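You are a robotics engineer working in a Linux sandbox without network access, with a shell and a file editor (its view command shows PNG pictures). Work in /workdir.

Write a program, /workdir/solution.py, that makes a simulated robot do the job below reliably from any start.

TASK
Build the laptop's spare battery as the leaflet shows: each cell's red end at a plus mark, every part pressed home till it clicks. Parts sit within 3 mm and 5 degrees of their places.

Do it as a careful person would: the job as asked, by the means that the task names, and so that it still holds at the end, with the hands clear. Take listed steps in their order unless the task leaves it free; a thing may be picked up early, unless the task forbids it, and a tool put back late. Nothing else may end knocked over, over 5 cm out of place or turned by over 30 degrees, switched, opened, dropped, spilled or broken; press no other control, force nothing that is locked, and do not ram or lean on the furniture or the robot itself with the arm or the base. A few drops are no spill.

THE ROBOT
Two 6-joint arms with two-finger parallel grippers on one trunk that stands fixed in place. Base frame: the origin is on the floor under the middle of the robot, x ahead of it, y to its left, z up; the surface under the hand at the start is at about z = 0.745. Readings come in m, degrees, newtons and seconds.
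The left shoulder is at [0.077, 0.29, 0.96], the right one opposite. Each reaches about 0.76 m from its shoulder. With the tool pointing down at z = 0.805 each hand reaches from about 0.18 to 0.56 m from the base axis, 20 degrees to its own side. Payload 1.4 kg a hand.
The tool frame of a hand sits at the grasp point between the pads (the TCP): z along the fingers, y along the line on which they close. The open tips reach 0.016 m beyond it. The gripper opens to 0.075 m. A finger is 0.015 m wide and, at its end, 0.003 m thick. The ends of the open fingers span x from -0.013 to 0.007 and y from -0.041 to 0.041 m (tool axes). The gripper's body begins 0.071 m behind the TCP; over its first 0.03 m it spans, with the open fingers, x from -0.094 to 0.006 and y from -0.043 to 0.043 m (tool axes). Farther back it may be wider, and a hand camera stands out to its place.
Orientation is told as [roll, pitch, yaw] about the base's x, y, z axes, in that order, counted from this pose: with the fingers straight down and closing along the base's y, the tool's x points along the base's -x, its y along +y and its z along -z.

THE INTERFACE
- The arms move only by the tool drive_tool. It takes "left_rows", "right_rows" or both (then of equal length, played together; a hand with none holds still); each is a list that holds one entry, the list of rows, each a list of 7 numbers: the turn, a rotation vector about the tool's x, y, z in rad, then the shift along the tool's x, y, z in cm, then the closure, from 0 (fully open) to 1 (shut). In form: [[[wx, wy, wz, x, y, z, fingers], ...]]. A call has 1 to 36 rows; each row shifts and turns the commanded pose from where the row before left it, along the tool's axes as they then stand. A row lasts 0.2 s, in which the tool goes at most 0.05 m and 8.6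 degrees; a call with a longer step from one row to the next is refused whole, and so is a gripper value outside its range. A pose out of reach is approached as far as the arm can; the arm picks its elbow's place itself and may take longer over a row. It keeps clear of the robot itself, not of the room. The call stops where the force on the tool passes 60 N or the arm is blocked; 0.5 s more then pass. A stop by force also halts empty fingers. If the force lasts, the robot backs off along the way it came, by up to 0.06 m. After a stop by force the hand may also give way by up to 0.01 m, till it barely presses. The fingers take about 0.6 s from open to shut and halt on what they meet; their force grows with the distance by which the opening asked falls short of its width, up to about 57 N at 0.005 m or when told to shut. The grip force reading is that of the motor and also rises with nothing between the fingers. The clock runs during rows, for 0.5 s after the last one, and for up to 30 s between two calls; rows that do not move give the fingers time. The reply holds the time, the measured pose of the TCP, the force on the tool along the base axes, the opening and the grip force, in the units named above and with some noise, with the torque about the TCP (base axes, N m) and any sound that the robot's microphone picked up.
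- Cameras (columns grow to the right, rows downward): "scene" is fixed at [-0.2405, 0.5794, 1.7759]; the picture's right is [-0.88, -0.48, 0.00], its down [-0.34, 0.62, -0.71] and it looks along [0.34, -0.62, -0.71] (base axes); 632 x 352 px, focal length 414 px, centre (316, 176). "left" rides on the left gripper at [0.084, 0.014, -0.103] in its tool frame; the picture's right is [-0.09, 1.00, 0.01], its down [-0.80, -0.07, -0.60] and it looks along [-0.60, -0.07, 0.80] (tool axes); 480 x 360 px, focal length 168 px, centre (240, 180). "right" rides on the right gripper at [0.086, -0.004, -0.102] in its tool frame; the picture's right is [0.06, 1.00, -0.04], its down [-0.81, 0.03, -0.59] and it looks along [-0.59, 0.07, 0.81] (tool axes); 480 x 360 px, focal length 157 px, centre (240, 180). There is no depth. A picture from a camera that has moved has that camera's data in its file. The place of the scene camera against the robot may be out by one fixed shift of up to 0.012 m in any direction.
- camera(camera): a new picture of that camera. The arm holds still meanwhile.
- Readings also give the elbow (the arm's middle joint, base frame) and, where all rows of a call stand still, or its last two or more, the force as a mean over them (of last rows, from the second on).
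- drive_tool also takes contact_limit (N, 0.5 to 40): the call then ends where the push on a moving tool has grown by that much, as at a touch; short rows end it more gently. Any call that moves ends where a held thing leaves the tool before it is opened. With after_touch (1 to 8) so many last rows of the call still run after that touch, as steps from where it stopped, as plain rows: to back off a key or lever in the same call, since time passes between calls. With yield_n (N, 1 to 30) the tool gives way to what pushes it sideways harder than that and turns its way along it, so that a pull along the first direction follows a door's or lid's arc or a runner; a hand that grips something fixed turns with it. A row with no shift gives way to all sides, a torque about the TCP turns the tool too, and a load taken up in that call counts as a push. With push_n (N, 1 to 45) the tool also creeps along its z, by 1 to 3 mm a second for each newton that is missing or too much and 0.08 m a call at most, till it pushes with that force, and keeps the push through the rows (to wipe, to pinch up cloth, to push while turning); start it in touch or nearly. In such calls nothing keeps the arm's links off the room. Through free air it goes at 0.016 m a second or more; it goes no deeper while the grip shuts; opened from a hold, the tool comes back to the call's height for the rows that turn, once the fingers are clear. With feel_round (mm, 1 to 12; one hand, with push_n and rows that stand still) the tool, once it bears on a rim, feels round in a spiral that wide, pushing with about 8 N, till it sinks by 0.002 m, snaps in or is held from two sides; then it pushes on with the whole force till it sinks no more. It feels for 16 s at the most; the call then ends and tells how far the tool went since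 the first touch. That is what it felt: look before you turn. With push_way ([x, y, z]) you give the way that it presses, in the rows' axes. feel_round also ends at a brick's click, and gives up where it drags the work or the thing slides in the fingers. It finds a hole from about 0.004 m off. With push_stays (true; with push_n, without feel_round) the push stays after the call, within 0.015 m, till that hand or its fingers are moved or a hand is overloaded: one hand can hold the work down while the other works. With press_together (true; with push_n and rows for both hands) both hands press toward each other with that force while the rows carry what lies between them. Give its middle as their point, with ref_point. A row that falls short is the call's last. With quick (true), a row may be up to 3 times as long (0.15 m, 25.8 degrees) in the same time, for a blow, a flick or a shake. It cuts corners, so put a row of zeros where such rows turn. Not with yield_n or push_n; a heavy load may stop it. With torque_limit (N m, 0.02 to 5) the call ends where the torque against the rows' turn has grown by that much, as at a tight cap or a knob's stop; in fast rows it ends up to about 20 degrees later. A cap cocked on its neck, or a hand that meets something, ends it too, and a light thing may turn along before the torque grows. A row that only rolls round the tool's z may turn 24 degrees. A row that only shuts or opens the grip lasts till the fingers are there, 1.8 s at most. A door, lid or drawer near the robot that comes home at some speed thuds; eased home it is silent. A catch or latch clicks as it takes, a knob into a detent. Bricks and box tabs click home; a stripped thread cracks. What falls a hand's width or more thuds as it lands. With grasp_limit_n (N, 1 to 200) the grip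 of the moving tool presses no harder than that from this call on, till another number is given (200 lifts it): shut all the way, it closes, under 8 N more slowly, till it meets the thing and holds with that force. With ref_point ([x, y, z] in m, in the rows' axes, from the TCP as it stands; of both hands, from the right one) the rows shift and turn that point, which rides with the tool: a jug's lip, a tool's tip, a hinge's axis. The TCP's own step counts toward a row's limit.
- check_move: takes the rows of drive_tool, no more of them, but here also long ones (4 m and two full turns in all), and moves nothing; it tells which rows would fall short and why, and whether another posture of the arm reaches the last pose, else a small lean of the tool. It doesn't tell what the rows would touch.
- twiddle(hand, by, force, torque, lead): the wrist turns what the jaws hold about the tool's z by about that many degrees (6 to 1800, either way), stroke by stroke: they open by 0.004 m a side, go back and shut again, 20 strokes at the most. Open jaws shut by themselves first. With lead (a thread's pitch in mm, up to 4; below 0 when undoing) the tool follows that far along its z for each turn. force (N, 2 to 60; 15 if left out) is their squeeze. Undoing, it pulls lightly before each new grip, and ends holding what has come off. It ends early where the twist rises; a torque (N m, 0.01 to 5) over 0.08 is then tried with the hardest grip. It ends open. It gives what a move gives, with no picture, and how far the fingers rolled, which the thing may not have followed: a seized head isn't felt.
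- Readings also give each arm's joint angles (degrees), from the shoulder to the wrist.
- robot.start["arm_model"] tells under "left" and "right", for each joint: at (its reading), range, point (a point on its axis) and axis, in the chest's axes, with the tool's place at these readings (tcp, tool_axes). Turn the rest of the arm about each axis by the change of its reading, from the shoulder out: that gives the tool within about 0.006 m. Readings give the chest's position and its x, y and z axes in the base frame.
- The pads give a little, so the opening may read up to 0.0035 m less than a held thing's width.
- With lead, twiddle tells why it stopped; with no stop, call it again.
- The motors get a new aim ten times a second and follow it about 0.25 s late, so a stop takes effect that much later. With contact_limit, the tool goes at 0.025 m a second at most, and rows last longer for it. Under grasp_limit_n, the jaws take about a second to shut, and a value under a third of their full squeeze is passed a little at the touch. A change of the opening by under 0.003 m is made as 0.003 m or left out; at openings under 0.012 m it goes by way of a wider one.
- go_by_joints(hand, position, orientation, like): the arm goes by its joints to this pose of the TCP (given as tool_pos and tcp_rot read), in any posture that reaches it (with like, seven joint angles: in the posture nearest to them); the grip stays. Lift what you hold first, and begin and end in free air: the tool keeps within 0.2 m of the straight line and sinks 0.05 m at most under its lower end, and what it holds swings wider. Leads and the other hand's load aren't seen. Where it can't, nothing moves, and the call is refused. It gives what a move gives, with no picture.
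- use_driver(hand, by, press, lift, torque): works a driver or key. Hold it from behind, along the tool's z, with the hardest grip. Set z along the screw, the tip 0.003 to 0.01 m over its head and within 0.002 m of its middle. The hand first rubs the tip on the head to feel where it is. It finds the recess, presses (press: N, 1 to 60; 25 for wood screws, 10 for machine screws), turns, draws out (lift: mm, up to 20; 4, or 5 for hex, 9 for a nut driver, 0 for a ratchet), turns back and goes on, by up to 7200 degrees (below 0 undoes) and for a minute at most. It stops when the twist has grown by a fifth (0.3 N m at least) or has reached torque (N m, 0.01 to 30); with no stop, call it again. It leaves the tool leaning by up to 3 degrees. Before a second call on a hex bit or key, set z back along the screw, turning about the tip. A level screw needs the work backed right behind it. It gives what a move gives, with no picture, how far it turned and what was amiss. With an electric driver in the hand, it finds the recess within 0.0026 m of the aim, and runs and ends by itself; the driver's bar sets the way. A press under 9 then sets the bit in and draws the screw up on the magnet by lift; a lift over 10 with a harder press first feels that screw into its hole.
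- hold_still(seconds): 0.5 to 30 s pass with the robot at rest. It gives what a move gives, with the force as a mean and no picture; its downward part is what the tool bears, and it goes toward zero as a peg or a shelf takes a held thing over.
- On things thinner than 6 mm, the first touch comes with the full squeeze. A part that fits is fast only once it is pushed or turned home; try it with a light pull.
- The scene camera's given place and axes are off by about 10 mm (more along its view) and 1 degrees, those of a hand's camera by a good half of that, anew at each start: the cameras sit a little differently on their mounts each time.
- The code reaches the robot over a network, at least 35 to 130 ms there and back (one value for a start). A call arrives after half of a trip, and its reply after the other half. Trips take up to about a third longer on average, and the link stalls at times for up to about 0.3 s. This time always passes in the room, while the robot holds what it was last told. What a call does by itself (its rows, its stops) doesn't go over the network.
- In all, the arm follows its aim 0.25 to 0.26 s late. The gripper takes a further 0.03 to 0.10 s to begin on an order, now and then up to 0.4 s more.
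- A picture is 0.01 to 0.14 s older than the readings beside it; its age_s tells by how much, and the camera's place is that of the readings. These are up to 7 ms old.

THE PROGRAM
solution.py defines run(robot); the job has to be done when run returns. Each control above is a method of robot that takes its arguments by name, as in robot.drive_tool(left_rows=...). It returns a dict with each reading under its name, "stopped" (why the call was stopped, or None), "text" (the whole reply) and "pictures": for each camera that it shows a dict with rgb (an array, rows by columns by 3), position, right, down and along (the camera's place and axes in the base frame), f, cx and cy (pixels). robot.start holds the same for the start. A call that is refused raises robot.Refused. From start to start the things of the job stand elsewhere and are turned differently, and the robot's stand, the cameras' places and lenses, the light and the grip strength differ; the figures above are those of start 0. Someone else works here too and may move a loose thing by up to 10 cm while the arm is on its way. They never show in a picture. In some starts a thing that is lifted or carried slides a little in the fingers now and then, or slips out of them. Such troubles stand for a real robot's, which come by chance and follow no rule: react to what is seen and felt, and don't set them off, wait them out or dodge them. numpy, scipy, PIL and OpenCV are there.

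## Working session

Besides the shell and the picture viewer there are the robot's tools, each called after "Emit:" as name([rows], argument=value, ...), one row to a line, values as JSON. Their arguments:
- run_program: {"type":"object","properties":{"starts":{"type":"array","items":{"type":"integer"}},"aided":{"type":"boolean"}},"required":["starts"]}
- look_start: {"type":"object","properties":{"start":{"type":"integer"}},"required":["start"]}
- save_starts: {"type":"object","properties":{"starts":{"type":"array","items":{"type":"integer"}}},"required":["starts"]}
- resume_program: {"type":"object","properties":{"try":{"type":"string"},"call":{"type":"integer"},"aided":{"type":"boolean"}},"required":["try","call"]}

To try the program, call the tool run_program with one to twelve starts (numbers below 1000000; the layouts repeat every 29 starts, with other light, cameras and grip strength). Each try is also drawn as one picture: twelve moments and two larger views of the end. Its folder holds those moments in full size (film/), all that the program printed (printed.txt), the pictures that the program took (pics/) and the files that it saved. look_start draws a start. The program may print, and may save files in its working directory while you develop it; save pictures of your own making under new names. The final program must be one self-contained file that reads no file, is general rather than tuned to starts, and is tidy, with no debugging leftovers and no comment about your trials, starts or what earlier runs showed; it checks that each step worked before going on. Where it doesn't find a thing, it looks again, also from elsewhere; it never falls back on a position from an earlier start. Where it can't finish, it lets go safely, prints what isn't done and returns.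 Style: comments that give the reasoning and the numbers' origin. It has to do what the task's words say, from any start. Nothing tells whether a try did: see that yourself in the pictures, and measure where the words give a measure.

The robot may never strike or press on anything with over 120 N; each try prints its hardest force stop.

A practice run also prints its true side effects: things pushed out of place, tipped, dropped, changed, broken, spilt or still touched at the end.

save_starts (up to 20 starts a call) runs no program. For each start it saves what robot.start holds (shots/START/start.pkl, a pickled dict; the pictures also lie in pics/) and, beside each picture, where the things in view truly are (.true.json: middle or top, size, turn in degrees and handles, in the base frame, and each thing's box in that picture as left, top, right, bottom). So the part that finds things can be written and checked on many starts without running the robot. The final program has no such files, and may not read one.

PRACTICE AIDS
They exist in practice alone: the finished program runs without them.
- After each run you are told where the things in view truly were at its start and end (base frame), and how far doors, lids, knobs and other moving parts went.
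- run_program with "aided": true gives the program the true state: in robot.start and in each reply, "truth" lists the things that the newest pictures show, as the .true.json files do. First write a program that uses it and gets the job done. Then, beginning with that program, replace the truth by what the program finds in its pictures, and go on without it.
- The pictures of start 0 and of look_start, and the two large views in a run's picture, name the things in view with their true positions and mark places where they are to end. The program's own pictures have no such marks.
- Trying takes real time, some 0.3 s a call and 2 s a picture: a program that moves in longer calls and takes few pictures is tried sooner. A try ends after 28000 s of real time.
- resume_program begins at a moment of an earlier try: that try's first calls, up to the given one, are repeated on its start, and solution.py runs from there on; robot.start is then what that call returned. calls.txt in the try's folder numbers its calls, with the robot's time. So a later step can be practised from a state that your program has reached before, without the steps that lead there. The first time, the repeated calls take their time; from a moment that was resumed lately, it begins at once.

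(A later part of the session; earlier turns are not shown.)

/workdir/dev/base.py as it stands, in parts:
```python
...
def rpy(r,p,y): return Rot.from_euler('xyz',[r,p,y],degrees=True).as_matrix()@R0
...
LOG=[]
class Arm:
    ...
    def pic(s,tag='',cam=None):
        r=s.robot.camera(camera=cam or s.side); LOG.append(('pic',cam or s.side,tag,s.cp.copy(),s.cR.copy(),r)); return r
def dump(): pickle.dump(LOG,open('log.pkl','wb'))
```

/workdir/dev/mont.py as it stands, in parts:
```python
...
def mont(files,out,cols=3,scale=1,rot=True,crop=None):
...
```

View /workdir/v/a.png

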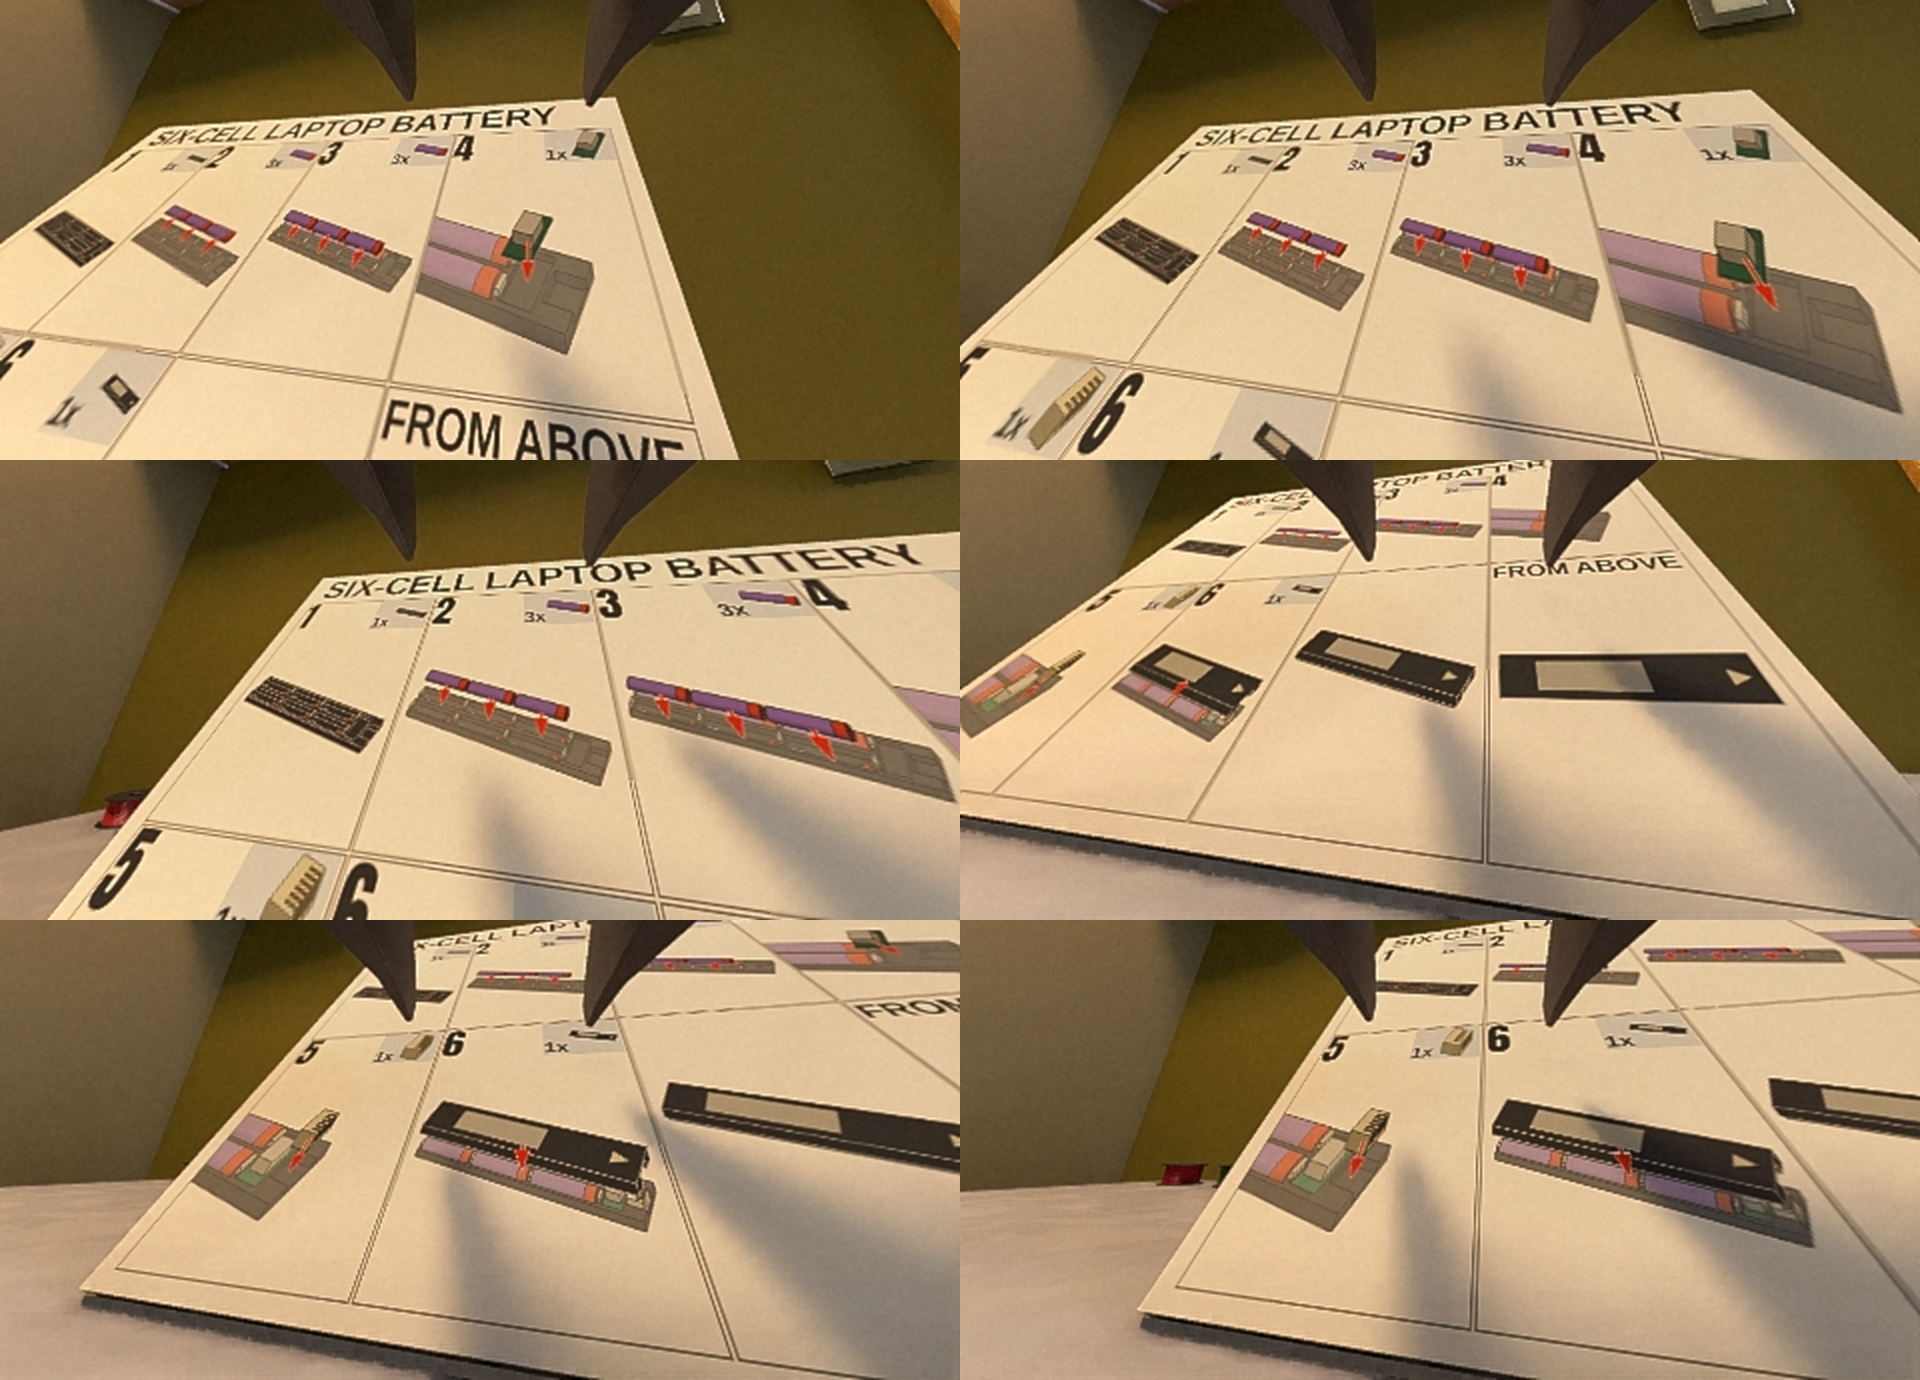

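View /workdir/v/b.png

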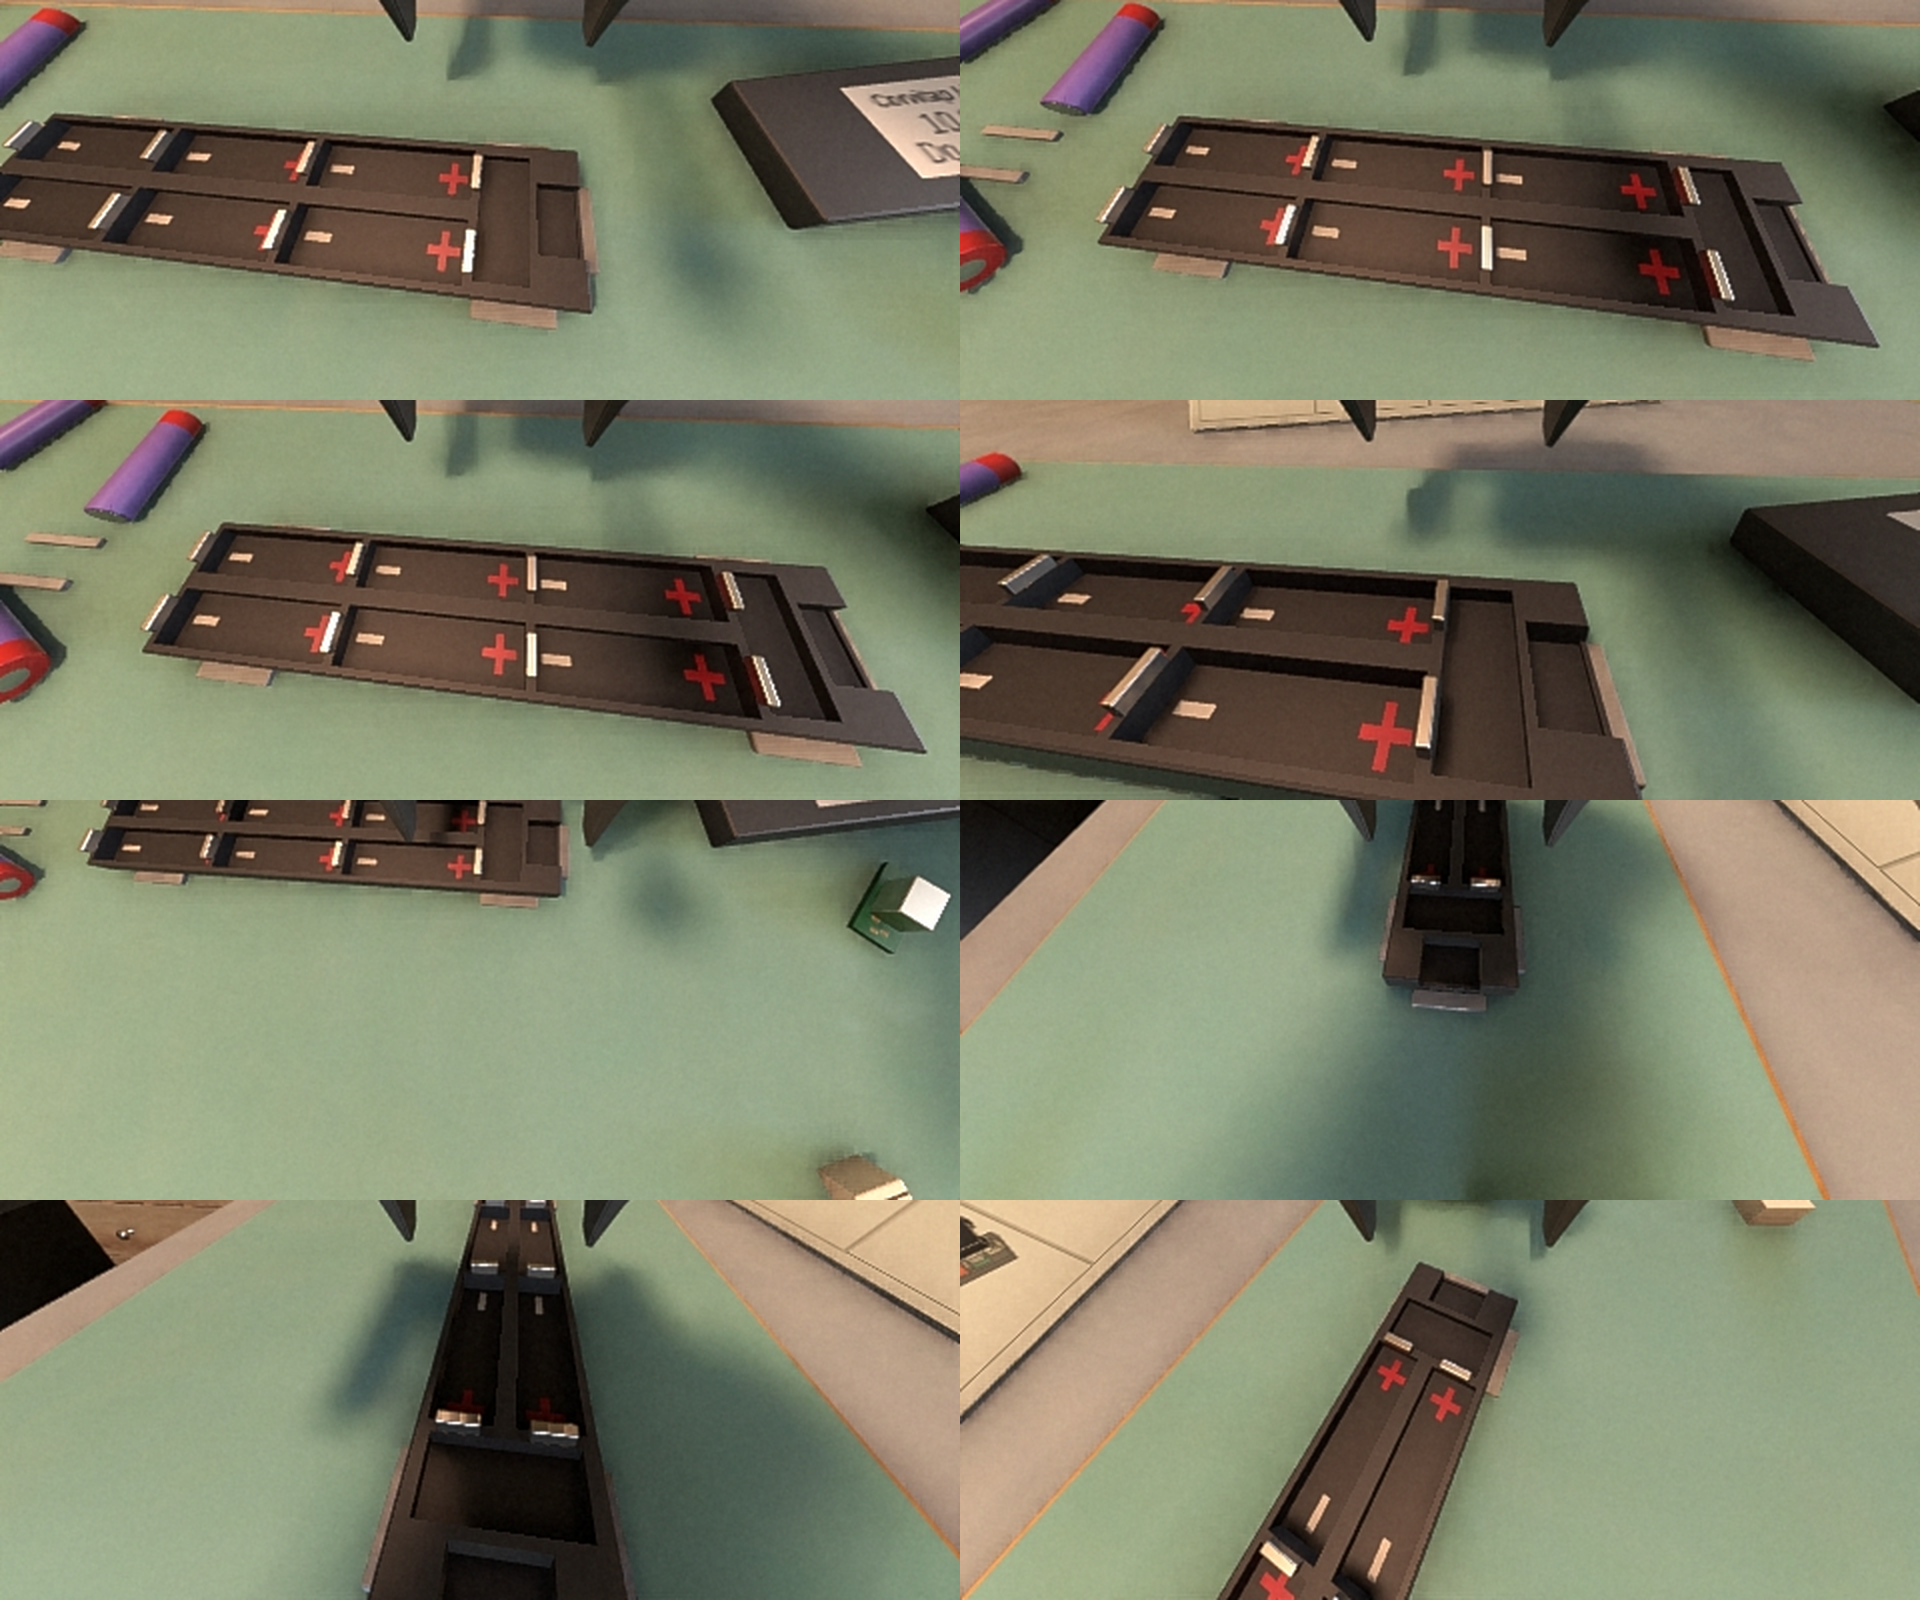

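View /workdir/v/c.png

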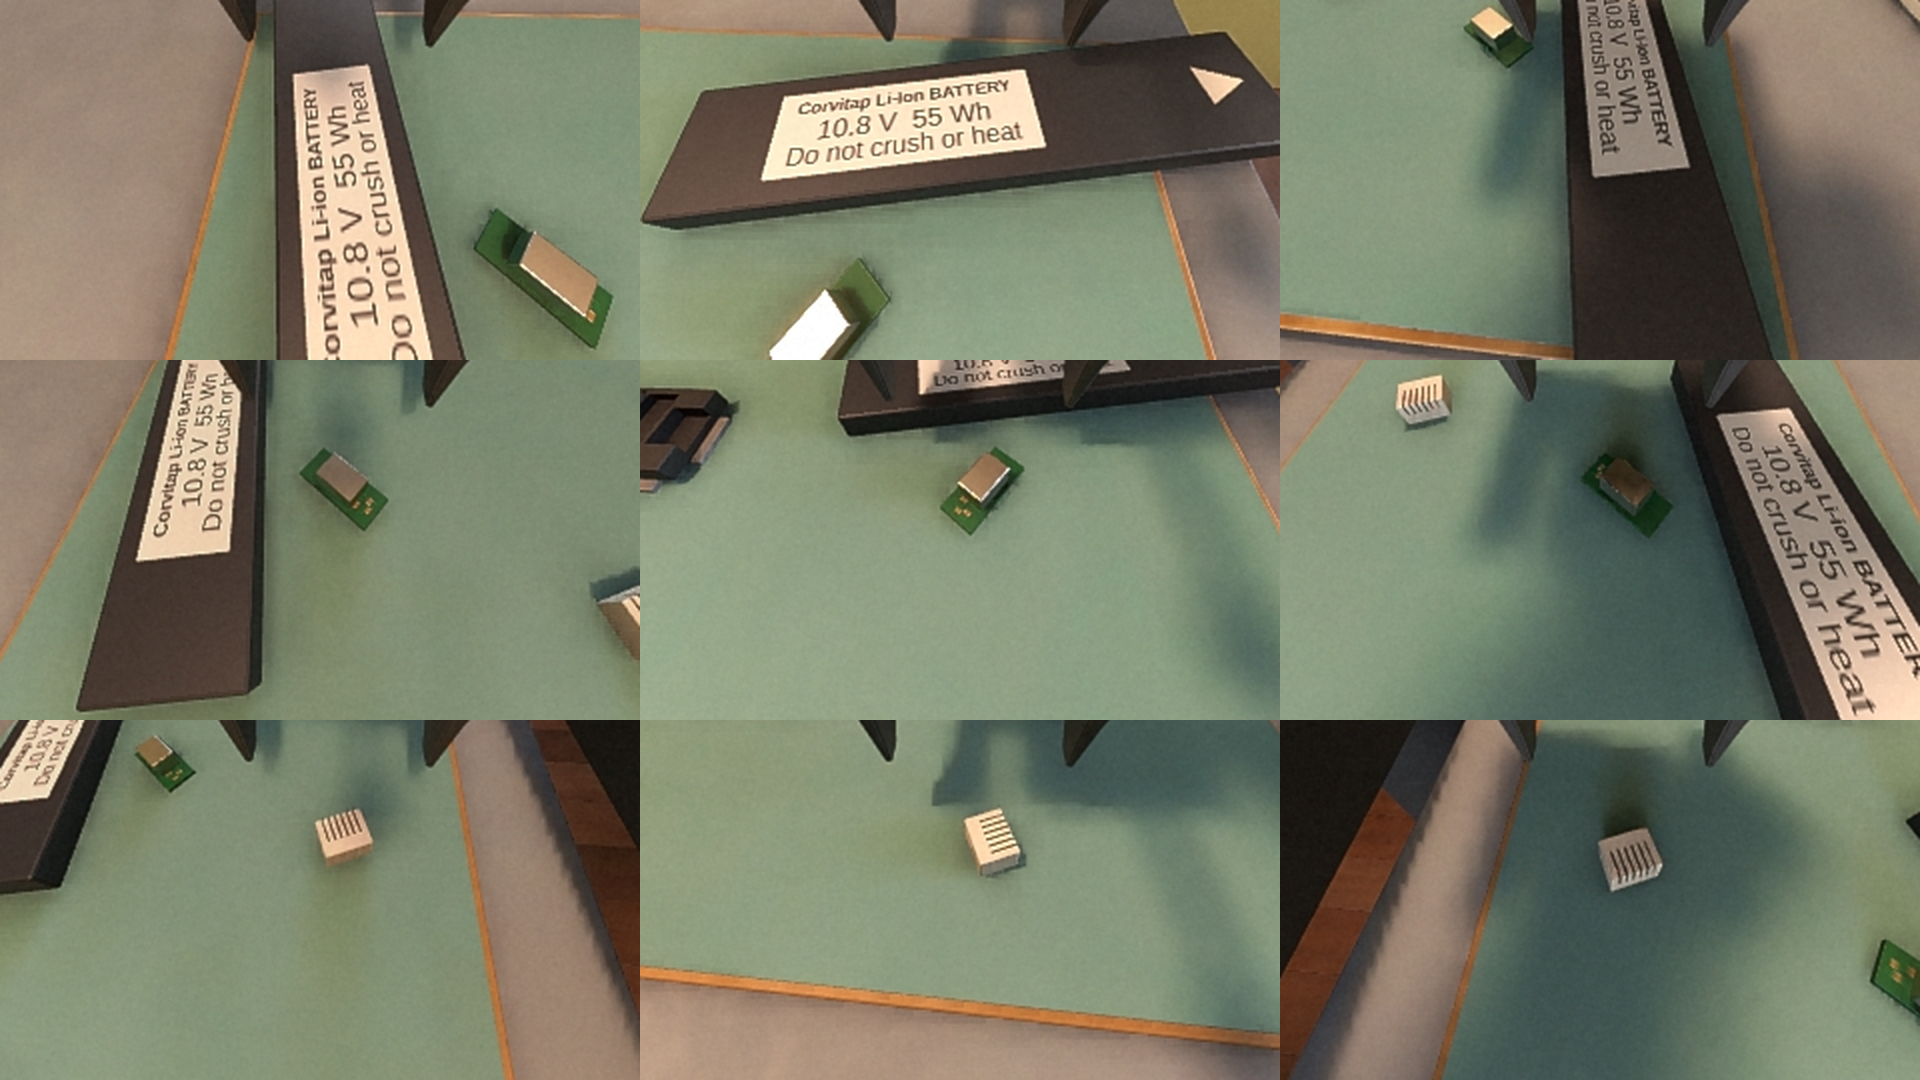

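```bash
cd /workdir; cat > dev/t1.py <<'EOF'
import pickle, numpy as np
from dev.base import *
np.set_printoptions(suppress=True,linewidth=200,precision=4)
def zero_model(m):
    pts=np.array(m['point']);ax=np.array(m['axis']);q=np.array(m['at']);tcp=np.array(m['tcp']);R=np.array(m['tool_axes']).T
    for j in range(7):
        if j==2: continue
        Q=Rot.from_rotvec(-np.radians(q[j])*ax[j]/np.linalg.norm(ax[j])).as_matrix()
        for k in range(j+1,7): pts[k]=pts[j]+Q@(pts[k]-pts[j]); ax[k]=Q@ax[k]
        tcp=pts[j]+Q@(tcp-pts[j]);R=Q@R
    return pts,ax,tcp,R
for s in range(20):
    d=pickle.load(open(f'shots/{s}/start.pkl','rb'))
    o=''
    for h in ('left','right'):
        p=d['pictures'][h];R=rpy(*d[h+'_tcp_rot'])
        o+=f" {p['f']} {(R.T@(p['position']-d[h+'_tool_pos'])*1000).round()} {(R.T@p['along']).round(2)} {np.round(d[h+'_tool_pos'],2)} {np.round(d[h+'_tcp_rot'])}"
        if s<2 and h=='left' or s==0:
            z=zero_model(d['arm_model'][h]); print(np.hstack(z[:2]),z[2],z[3].ravel())
    print(s,o,d['chest position'])
EOF
PYTHONPATH=. python3 dev/t1.py
```

```text
Traceback (most recent call last):
  File "/workdir/dev/t1.py", line 2, in <module>
    from dev.base import *
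  File "/workdir/dev/base.py", line 1, in <module>
    import numpy as np, pickle, cv2
ModuleNotFoundError: No module named 'cv2'
```

```bash
cd /workdir; echo $PYTHONPATH; python3 -m dev.t1; python3 -c "import matplotlib" ; python3 -c "import numba"; which gcc
```

```text
[[ 0.06    0.3    -0.0409  0.      0.     -1.    ]
 [ 0.08    0.2999  0.     -0.      1.      0.    ]
 [ 0.08    0.2999  0.      0.      0.      0.    ]
 [ 0.08    0.3     0.264  -0.      1.     -0.    ]
 [ 0.0199  0.3     0.5089 -0.      1.      0.    ]
 [-0.0196  0.3     0.5829 -1.     -0.     -0.0001]
 [ 0.0199  0.2646  0.5829 -0.0001  1.      0.0001]] [0.0639 0.1336 0.5828] [ 1.     -0.0001  0.0001  0.0001 -0.0001 -1.      0.0001  1.     -0.0001]
[[ 0.06   -0.3    -0.0409  0.      0.      1.    ]
 [ 0.08   -0.2999  0.     -0.0001  1.      0.    ]
 [ 0.08   -0.2999  0.      0.      0.      0.    ]
 [ 0.08   -0.3     0.264  -0.0001  1.     -0.    ]
 [ 0.0199 -0.3     0.5091 -0.0001  1.     -0.    ]
 [-0.0195 -0.3     0.5831  1.      0.0002 -0.0001]
 [ 0.0199 -0.2648  0.5831 -0.0002  1.      0.    ]] [ 0.064  -0.1337  0.5831] [ 1.     -0.0001 -0.0002  0.0002  0.0001  1.     -0.0001 -1.      0.    ]
0  167.9 [  84.   13. -103.] [-0.6  -0.07  0.8 ] [0.31 0.13 1.  ] [-0.  0.  0.] 157.3 [  85.   -4. -102.] [-0.59  0.07  0.81] [ 0.31 -0.12  0.97] [0. 1. 0.] [-0.0, 0.0002, 0.9599]
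[[ 0.06    0.3    -0.0409  0.      0.     -1.    ]
 [ 0.08    0.3     0.      0.      1.      0.    ]
 [ 0.08    0.3     0.      0.      0.      0.    ]
 [ 0.08    0.3     0.264   0.      1.      0.    ]
 [ 0.02    0.3     0.5089  0.      1.      0.    ]
 [-0.0196  0.3     0.5829 -1.      0.     -0.    ]
 [ 0.0199  0.2646  0.583   0.      1.      0.    ]] [0.064  0.1336 0.583 ] [ 1.      0.     -0.     -0.      0.0001 -1.     -0.      1.     -0.    ]
1  194.8 [  81.    2. -101.] [-0.66 -0.04  0.75] [0.24 0.49 0.96] [1. 0. 0.] 177.6 [  83.  -15. -101.] [-0.57  0.04  0.82] [ 0.26 -0.08  1.  ] [-0. -0.  0.] [0.0001, -0.0, 0.9601]
2  191.5 [  80.    9. -101.] [-0.57 -0.01  0.82] [0.31 0.13 0.98] [0. 0. 0.] 179.4 [ 83.  -6. -99.] [-0.63  0.05  0.77] [ 0.28 -0.19  1.02] [ 0.  0. -0.] [0.0, 0.0, 0.9601]
3  167.8 [ 83.   8. -99.] [-0.54 -0.07  0.84] [0.23 0.5  1.02] [ 1. -0.  0.] 178.1 [  83.   -3. -101.] [-0.54  0.09  0.83] [ 0.27 -0.05  0.97] [-0. -0.  0.] [0.0, 0.0, 0.9599]
4  187.6 [  82.    4. -101.] [-0.64 -0.05  0.76] [0.31 0.25 1.03] [ 0. -1.  0.] 166.8 [  76.   -7. -101.] [-0.62  0.08  0.78] [ 0.27 -0.03  1.  ] [0. 0. 0.] [0.0002, -0.0001, 0.9599]
5  166.0 [  82.    1. -101.] [-0.65  0.01  0.76] [0.26 0.08 1.02] [-0.  0.  0.] 191.6 [  76.   -7. -101.] [-0.66  0.03  0.75] [ 0.31 -0.13  0.97] [ 0. -1.  0.] [-0.0001, 0.0001, 0.9599]
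6  187.0 [  82.    3. -101.] [-0.57 -0.07  0.82] [0.27 0.19 1.02] [-0.  0.  0.] 187.7 [  84.   -6. -105.] [-0.61  0.08  0.79] [ 0.26 -0.08  1.  ] [0. 0. 0.] [0.0, 0.0, 0.9601]
7  192.3 [  87.    7. -104.] [-0.54 -0.05  0.84] [0.27 0.04 0.98] [ 0. -0. -0.] 165.8 [  80.   -5. -100.] [-0.65  0.02  0.76] [ 0.32 -0.23  0.97] [ 0.  0. -0.] [-0.0001, -0.0002, 0.9601]
8  173.9 [  85.    5. -101.] [-0.61 -0.07  0.79] [0.34 0.21 0.97] [-0.  0.  0.] 171.9 [ 79. -13. -99.] [-0.64  0.11  0.76] [ 0.32 -0.11  0.97] [ 1. -0.  0.] [0.0, 0.0, 0.96]
9  154.7 [ 78.   8. -99.] [-0.55 -0.08  0.83] [0.32 0.1  0.97] [ 0. -0.  0.] 155.8 [  78.   -6. -101.] [-0.61  0.11  0.78] [ 0.3  -0.15  0.97] [ 0.  0. -0.] [0.0, 0.0, 0.9598]
10  157.1 [  79.    2. -102.] [-0.65 -0.01  0.76] [0.26 0.47 1.02] [ 1. -1.  0.] 170.5 [  83.  -10. -103.] [-0.55  0.06  0.83] [ 0.26 -0.07  1.01] [-0. -0.  0.] [-0.0001, 0.0001, 0.96]
11  172.0 [  84.   13. -100.] [-0.56 -0.11  0.82] [0.25 0.48 0.96] [1. 0. 0.] 156.6 [  85.  -14. -103.] [-0.62  0.01  0.79] [ 0.32 -0.09  0.97] [-1.  1.  0.] [0.0001, -0.0002, 0.9601]
12  158.6 [ 84.   9. -99.] [-0.59  0.    0.81] [0.33 0.3  0.98] [ 0.  1. -0.] 189.2 [  78.  -11. -104.] [-0.65  0.09  0.75] [ 0.27 -0.01  0.98] [0. 0. 0.] [0.0, -0.0, 0.96]
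13  161.5 [  76.    5. -100.] [-0.67 -0.07  0.74] [0.26 0.08 1.01] [-0.  0. -0.] 166.8 [  75.   -9. -101.] [-0.59  0.06  0.8 ] [ 0.34 -0.2   0.96] [ 0.  0. -0.] [-0.0001, -0.0, 0.9601]
14  157.8 [  81.    7. -100.] [-0.59 -0.04  0.8 ] [0.29 0.42 0.98] [1. 0. 0.] 183.7 [  81.   -5. -103.] [-0.61  0.11  0.79] [ 0.33 -0.22  0.98] [0. 0. 0.] [-0.0, -0.0001, 0.9599]
15  164.3 [  81.    5. -102.] [-0.6  -0.03  0.8 ] [0.23 0.49 1.03] [1. 0. 0.] 159.5 [  83.   -3. -105.] [-0.57  0.01  0.82] [ 0.27 -0.06  0.97] [-0. -0.  0.] [-0.0, -0.0, 0.96]
16  163.1 [  78.   12. -105.] [-0.66 -0.01  0.75] [0.3  0.14 0.97] [ 0.  0. -0.] 189.2 [  78.  -15. -105.] [-0.66  0.01  0.75] [ 0.31 -0.11  0.97] [0. 0. 0.] [0.0, -0.0002, 0.9601]
17  156.2 [  75.   12. -100.] [-0.6  -0.02  0.8 ] [0.26 0.47 0.98] [ 1. -0.  0.] 185.7 [  85.   -9. -104.] [-0.63  0.    0.78] [ 0.3  -0.14  0.98] [-0.  1.  0.] [0.0001, -0.0001, 0.9601]
18  156.3 [ 76.   2. -99.] [-0.62 -0.1   0.78] [0.31 0.25 0.97] [-0.  0.  0.] 166.7 [  82.  -13. -101.] [-0.63  0.1   0.77] [ 0.27 -0.03  0.97] [-0.  0.  0.] [-0.0, -0.0, 0.96]
19  187.0 [ 79.  10. -99.] [-0.62 -0.1   0.78] [0.25 0.48 0.97] [1. 0. 0.] 184.3 [  76.  -12. -102.] [-0.54  0.12  0.83] [ 0.32 -0.11  0.97] [0. 0. 0.] [-0.0001, 0.0001, 0.9601]Traceback (most recent call last):
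  File "<string>", line 1, in <module>
    import matplotlib
ModuleNotFoundError: No module named 'matplotlib'
Traceback (most recent call last):
  File "<string>", line 1, in <module>
    import numba
ModuleNotFoundError: No module named 'numba'
which: no gcc in (/usr/local/sbin:/usr/local/bin:/usr/sbin:/usr/bin:/sbin:/bin)
```

```bash
cd /workdir; cat > dev/t2.py <<'EOF'
import pickle, numpy as np, cv2
from dev.mont import *
L=pickle.load(open('runs/003_start0/log.pkl','rb'))
P=[(l[2],l[5]['pictures']['right']) for l in L if l[0]=='pic']
# rectify leaflet
def rect(p,o,u,v,W,H,res):
    a,b=np.meshgrid(np.arange(W)*res,np.arange(H)*res)
    X=o+a[...,None]*u+b[...,None]*v-p['position']
    z=X@p['along']
    return cv2.remap(p['rgb'],(X@p['right']/z*p['f']+p['cx']-.5).astype('f4'),(X@p['down']/z*p['f']+p['cy']-.5).astype('f4'),cv2.INTER_CUBIC)
u=np.array([0.087,-0.996,0]);n=np.array([0.996,0.087,0]);v=-(n*0.5+np.array([0,0,.866]))
c=np.array([0.715,-0.085,0.878])-n*0.02
lf=[p for t,p in P if t=='leaf']
ims=[rect(lf[0],c+u*0.08-v*0.14,u,v,600,700,0.00022),rect(lf[1],c+u*0.08-v*0.14,u,v,600,700,0.00022),rect(lf[5],c-u*0.22-v*0.0,u,v,600,700,0.00022)]
mont(ims,'v/a.png',3,1,rot=False)
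EOF
python3 dev/t2.py
```

```text
(no output)
```

View /workdir/v/a.png

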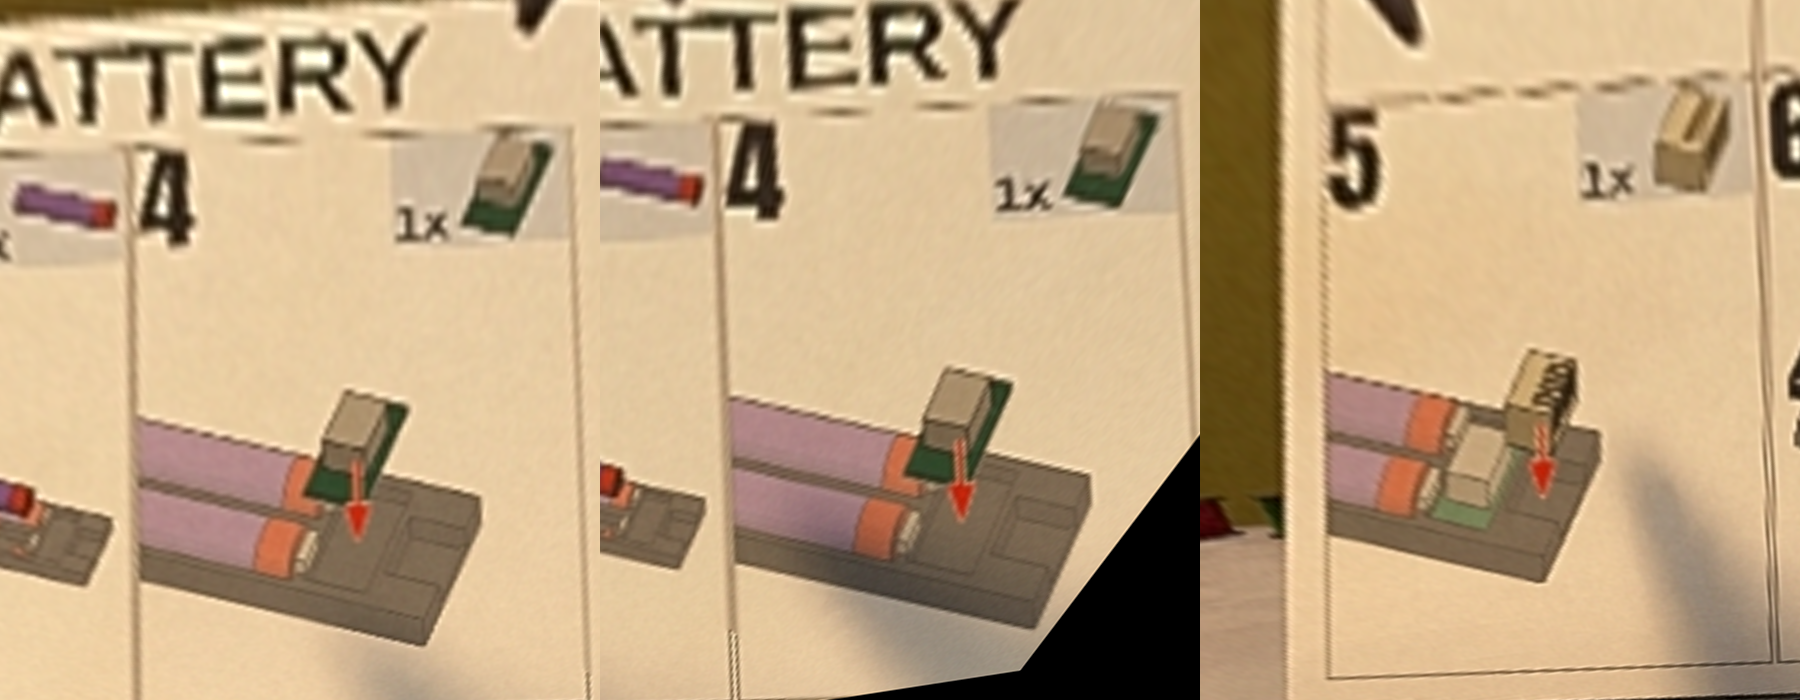

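```bash
cd /workdir; cat > dev/kin.py <<'EOF'
import numpy as np
from scipy.spatial.transform import Rotation as Rot
LIM=np.radians([[-148,173],[-88,118],[2,175],[-88,88],[2,178],[-118,118]])
def rotv(w):
    w=np.asarray(w,float);a=np.sqrt(w@w)
    K=np.array([[0,-w[2],w[1]],[w[2],0,-w[0]],[-w[1],w[0],0]])
    if a<1e-9: return np.eye(3)+K
    return np.eye(3)+np.sin(a)/a*K+(1-np.cos(a))/a/a*K@K
def chain(side):
    s=1 if side=='left' else -1
    P=np.array([[.06,.3*s,-.041],[.08,.3*s,0],[.08,.3*s,.264],[.02,.3*s,.509],[.02,.3*s,.583],[.02,.3*s,.583]])+[0,0,.96]
    A=np.array([[0,0,-s],[0,1,0],[0,1,0],[0,1,0],[-s,0,0],[0,1,0]],float)
    return P,A,np.array([.064,.1336*s,.583+.96]),np.array([[1,0,0],[0,0,-s],[0,s,0]],float)
def fk(side,q,full=False):
    P,A,t,Rt=chain(side);R=np.eye(3);o=np.zeros(3);Ps=[];As=[]
    for j in range(6):
        Ps.append(R@P[j]+o);As.append(R@A[j])
        Q=rotv(A[j]*q[j]);o=o+R@(P[j]-Q@P[j]);R=R@Q
    if full: return R@t+o,R@Rt,np.array(Ps),np.array(As)
    return R@t+o,R@Rt
def ik(side,p,R):
    s=1 if side=='left' else -1
    W=p-R@np.array([.044,0,.1664])-[.06,.3*s,.96]
    az=np.arctan2(W[1],W[0]);Rl=rotv([0,0,-az])@R
    z=Rl[:,2]
    q5=np.arccos(np.clip(-s*z[1],-1,1));ph=np.arctan2(z[0],z[2])%(2*np.pi)
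    r=np.hypot(W[0],W[1])-.02-.074*np.sin(ph);h=W[2]-.074*np.cos(ph)
    l1=.264;l2=np.hypot(.06,.245);c=(r*r+h*h-l1*l1-l2*l2)/(2*l1*l2)
    if abs(c)>1: return None
    e=np.arccos(c);q2=np.arctan2(r,h)-np.arctan2(l2*np.sin(e),l1+l2*c);q3=e+np.arctan2(.06,.245)
    q=np.array([-s*az,q2,q3,ph-q2-q3,q5,0])
    D=fk(side,q)[1].T@R
    q[5]=-s*np.arctan2(D[1,0],D[0,0])
    return q
def margin(side,p,R):
    q=ik(side,np.array(p,float),R)
    if q is None: return -99
    return min(np.degrees(np.minimum(q-LIM[:,0],LIM[:,1]-q).min()),np.degrees(q[2])-25)
def qof(r,side): return np.radians(np.array(r[side+'_joint angles'])[[0,1,3,4,5,6]])
EOF
cat > dev/t3.py <<'EOF'
from dev.base import *
from dev.kin import *
np.set_printoptions(suppress=True,linewidth=200,precision=2)
L=pickle.load(open('runs/003_start0/log.pkl','rb'))
for l in L[:50:4]:
    if l[0]=='pic':continue
    r=l[5]
    for h in ('left','right')[l[0]!='start':]:
        q=qof(r,h);p,R=fk(h,q)
        print((p-r[h+'_tool_pos'])*1000,np.degrees(ik(h,np.array(r[h+'_tool_pos']),rpy(*r[h+'_tcp_rot']))-q),np.degrees(q))
EOF
python3 -m dev.t3
cat > dev/e3.py <<'EOF'
def run(robot):
    try: main(robot)
    finally: dump()
def main(robot):
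    LOG.append(('start','','',None,None,robot.start))
    L=Arm(robot,'left');R=Arm(robot,'right')
    T={t['name']:t for t in robot.start['truth']}
    rng=np.random.default_rng(1)
    def go(A,*a,**k):
        r=A.go(*a,**k)
        ex=[l for l in r['text'].split('\n') if 'reach' in l or 'short' in l]
        if ex: print('   ',ex); A.cp=A.p.copy();A.cR=A.R.copy()
    go(L,[0.3,0.42,1.0],rpy(0,0,0))
    c=np.array(T['battery shell']['centre'])
    go(R,c+[0.15,-0.05,0.27],rpy(0,-45,0)); R.pic('leaf')
    for A,s in ((R,-1),(L,1)):
        last=0
        go(A,[0.38,0.2*s,0.92],rpy(0,0,0))
        for i in range(30):
            for k in range(5000):
                yaw=rng.uniform(-130,130)
                if abs(yaw-last)>100: continue
                Q=rpy(rng.uniform(-20,20),rng.uniform(-25,25),yaw)
                p=c+[rng.uniform(-.03,.03),rng.uniform(-.12,.12),rng.uniform(.05,.14)]-Q[:,0]*0.05
                if i>=20: p=c+[rng.uniform(-.15,.1),s*rng.uniform(.1,.3),rng.uniform(.06,.16)]
                cam=p+Q@[.083,0,-.1]; v=Q.T@(c-cam); zc=v@[-.6,0,.8]
                if zc<0.05 or abs(v[1])/zc>1.0 or not -0.8<(v@[-.8,0,-.6])/zc<-0.05: continue
                if margin(A.side,p,Q)>4 and all(margin(A.side,A.cp+(p-A.cp)*t,A.cR@rotv(Rot.from_matrix(A.cR.T@Q).as_rotvec()*t))>2 for t in np.linspace(0,1,8)): break
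            else: continue
            last=yaw
            go(A,p,Q,g=[0,0,.3,.6,.8,1][i%6],still=2); A.pic('cal')
        go(A,[0.38,0.2*s,0.95],rpy(0,0,last/2))
        go(A,[0.3,0.42*s,1.0],rpy(0,0,0),g=0)
EOF
cat dev/base.py dev/kin.py dev/e3.py > solution.py
```

```text
[-0.09 -0.11 -0.08] [-0.06 -0.01 -0.01  0.01 -0.04  0.04] [30.5 15.  83.5 81.3 89.7 30.4]
[-0.02  0.28  0.34] [-0.05 -0.02  0.11 -0.08 -0.01 -0.05] [31.8 17.2 86.2 77.1 89.7 31.6]
[ 0.04  0.23 -0.53] [-0.02 -0.07  0.08 -0.11 -0.01  0.02] [ 14.9  37.6  86.4 -19.1  89.8  -0.1]
[-0.    0.38 -0.33] [-0.06 -0.06  0.09 -0.1  -0.08 -0.03] [ 25.1  23.6 109.1 -27.4  99.7   2.5]
[-0.05 -0.42 -0.35] [ 0.01  0.03 -0.13  0.05 -0.11 -0.09] [26.5 53.7 44.2 82.2 90.2 26.2]
```

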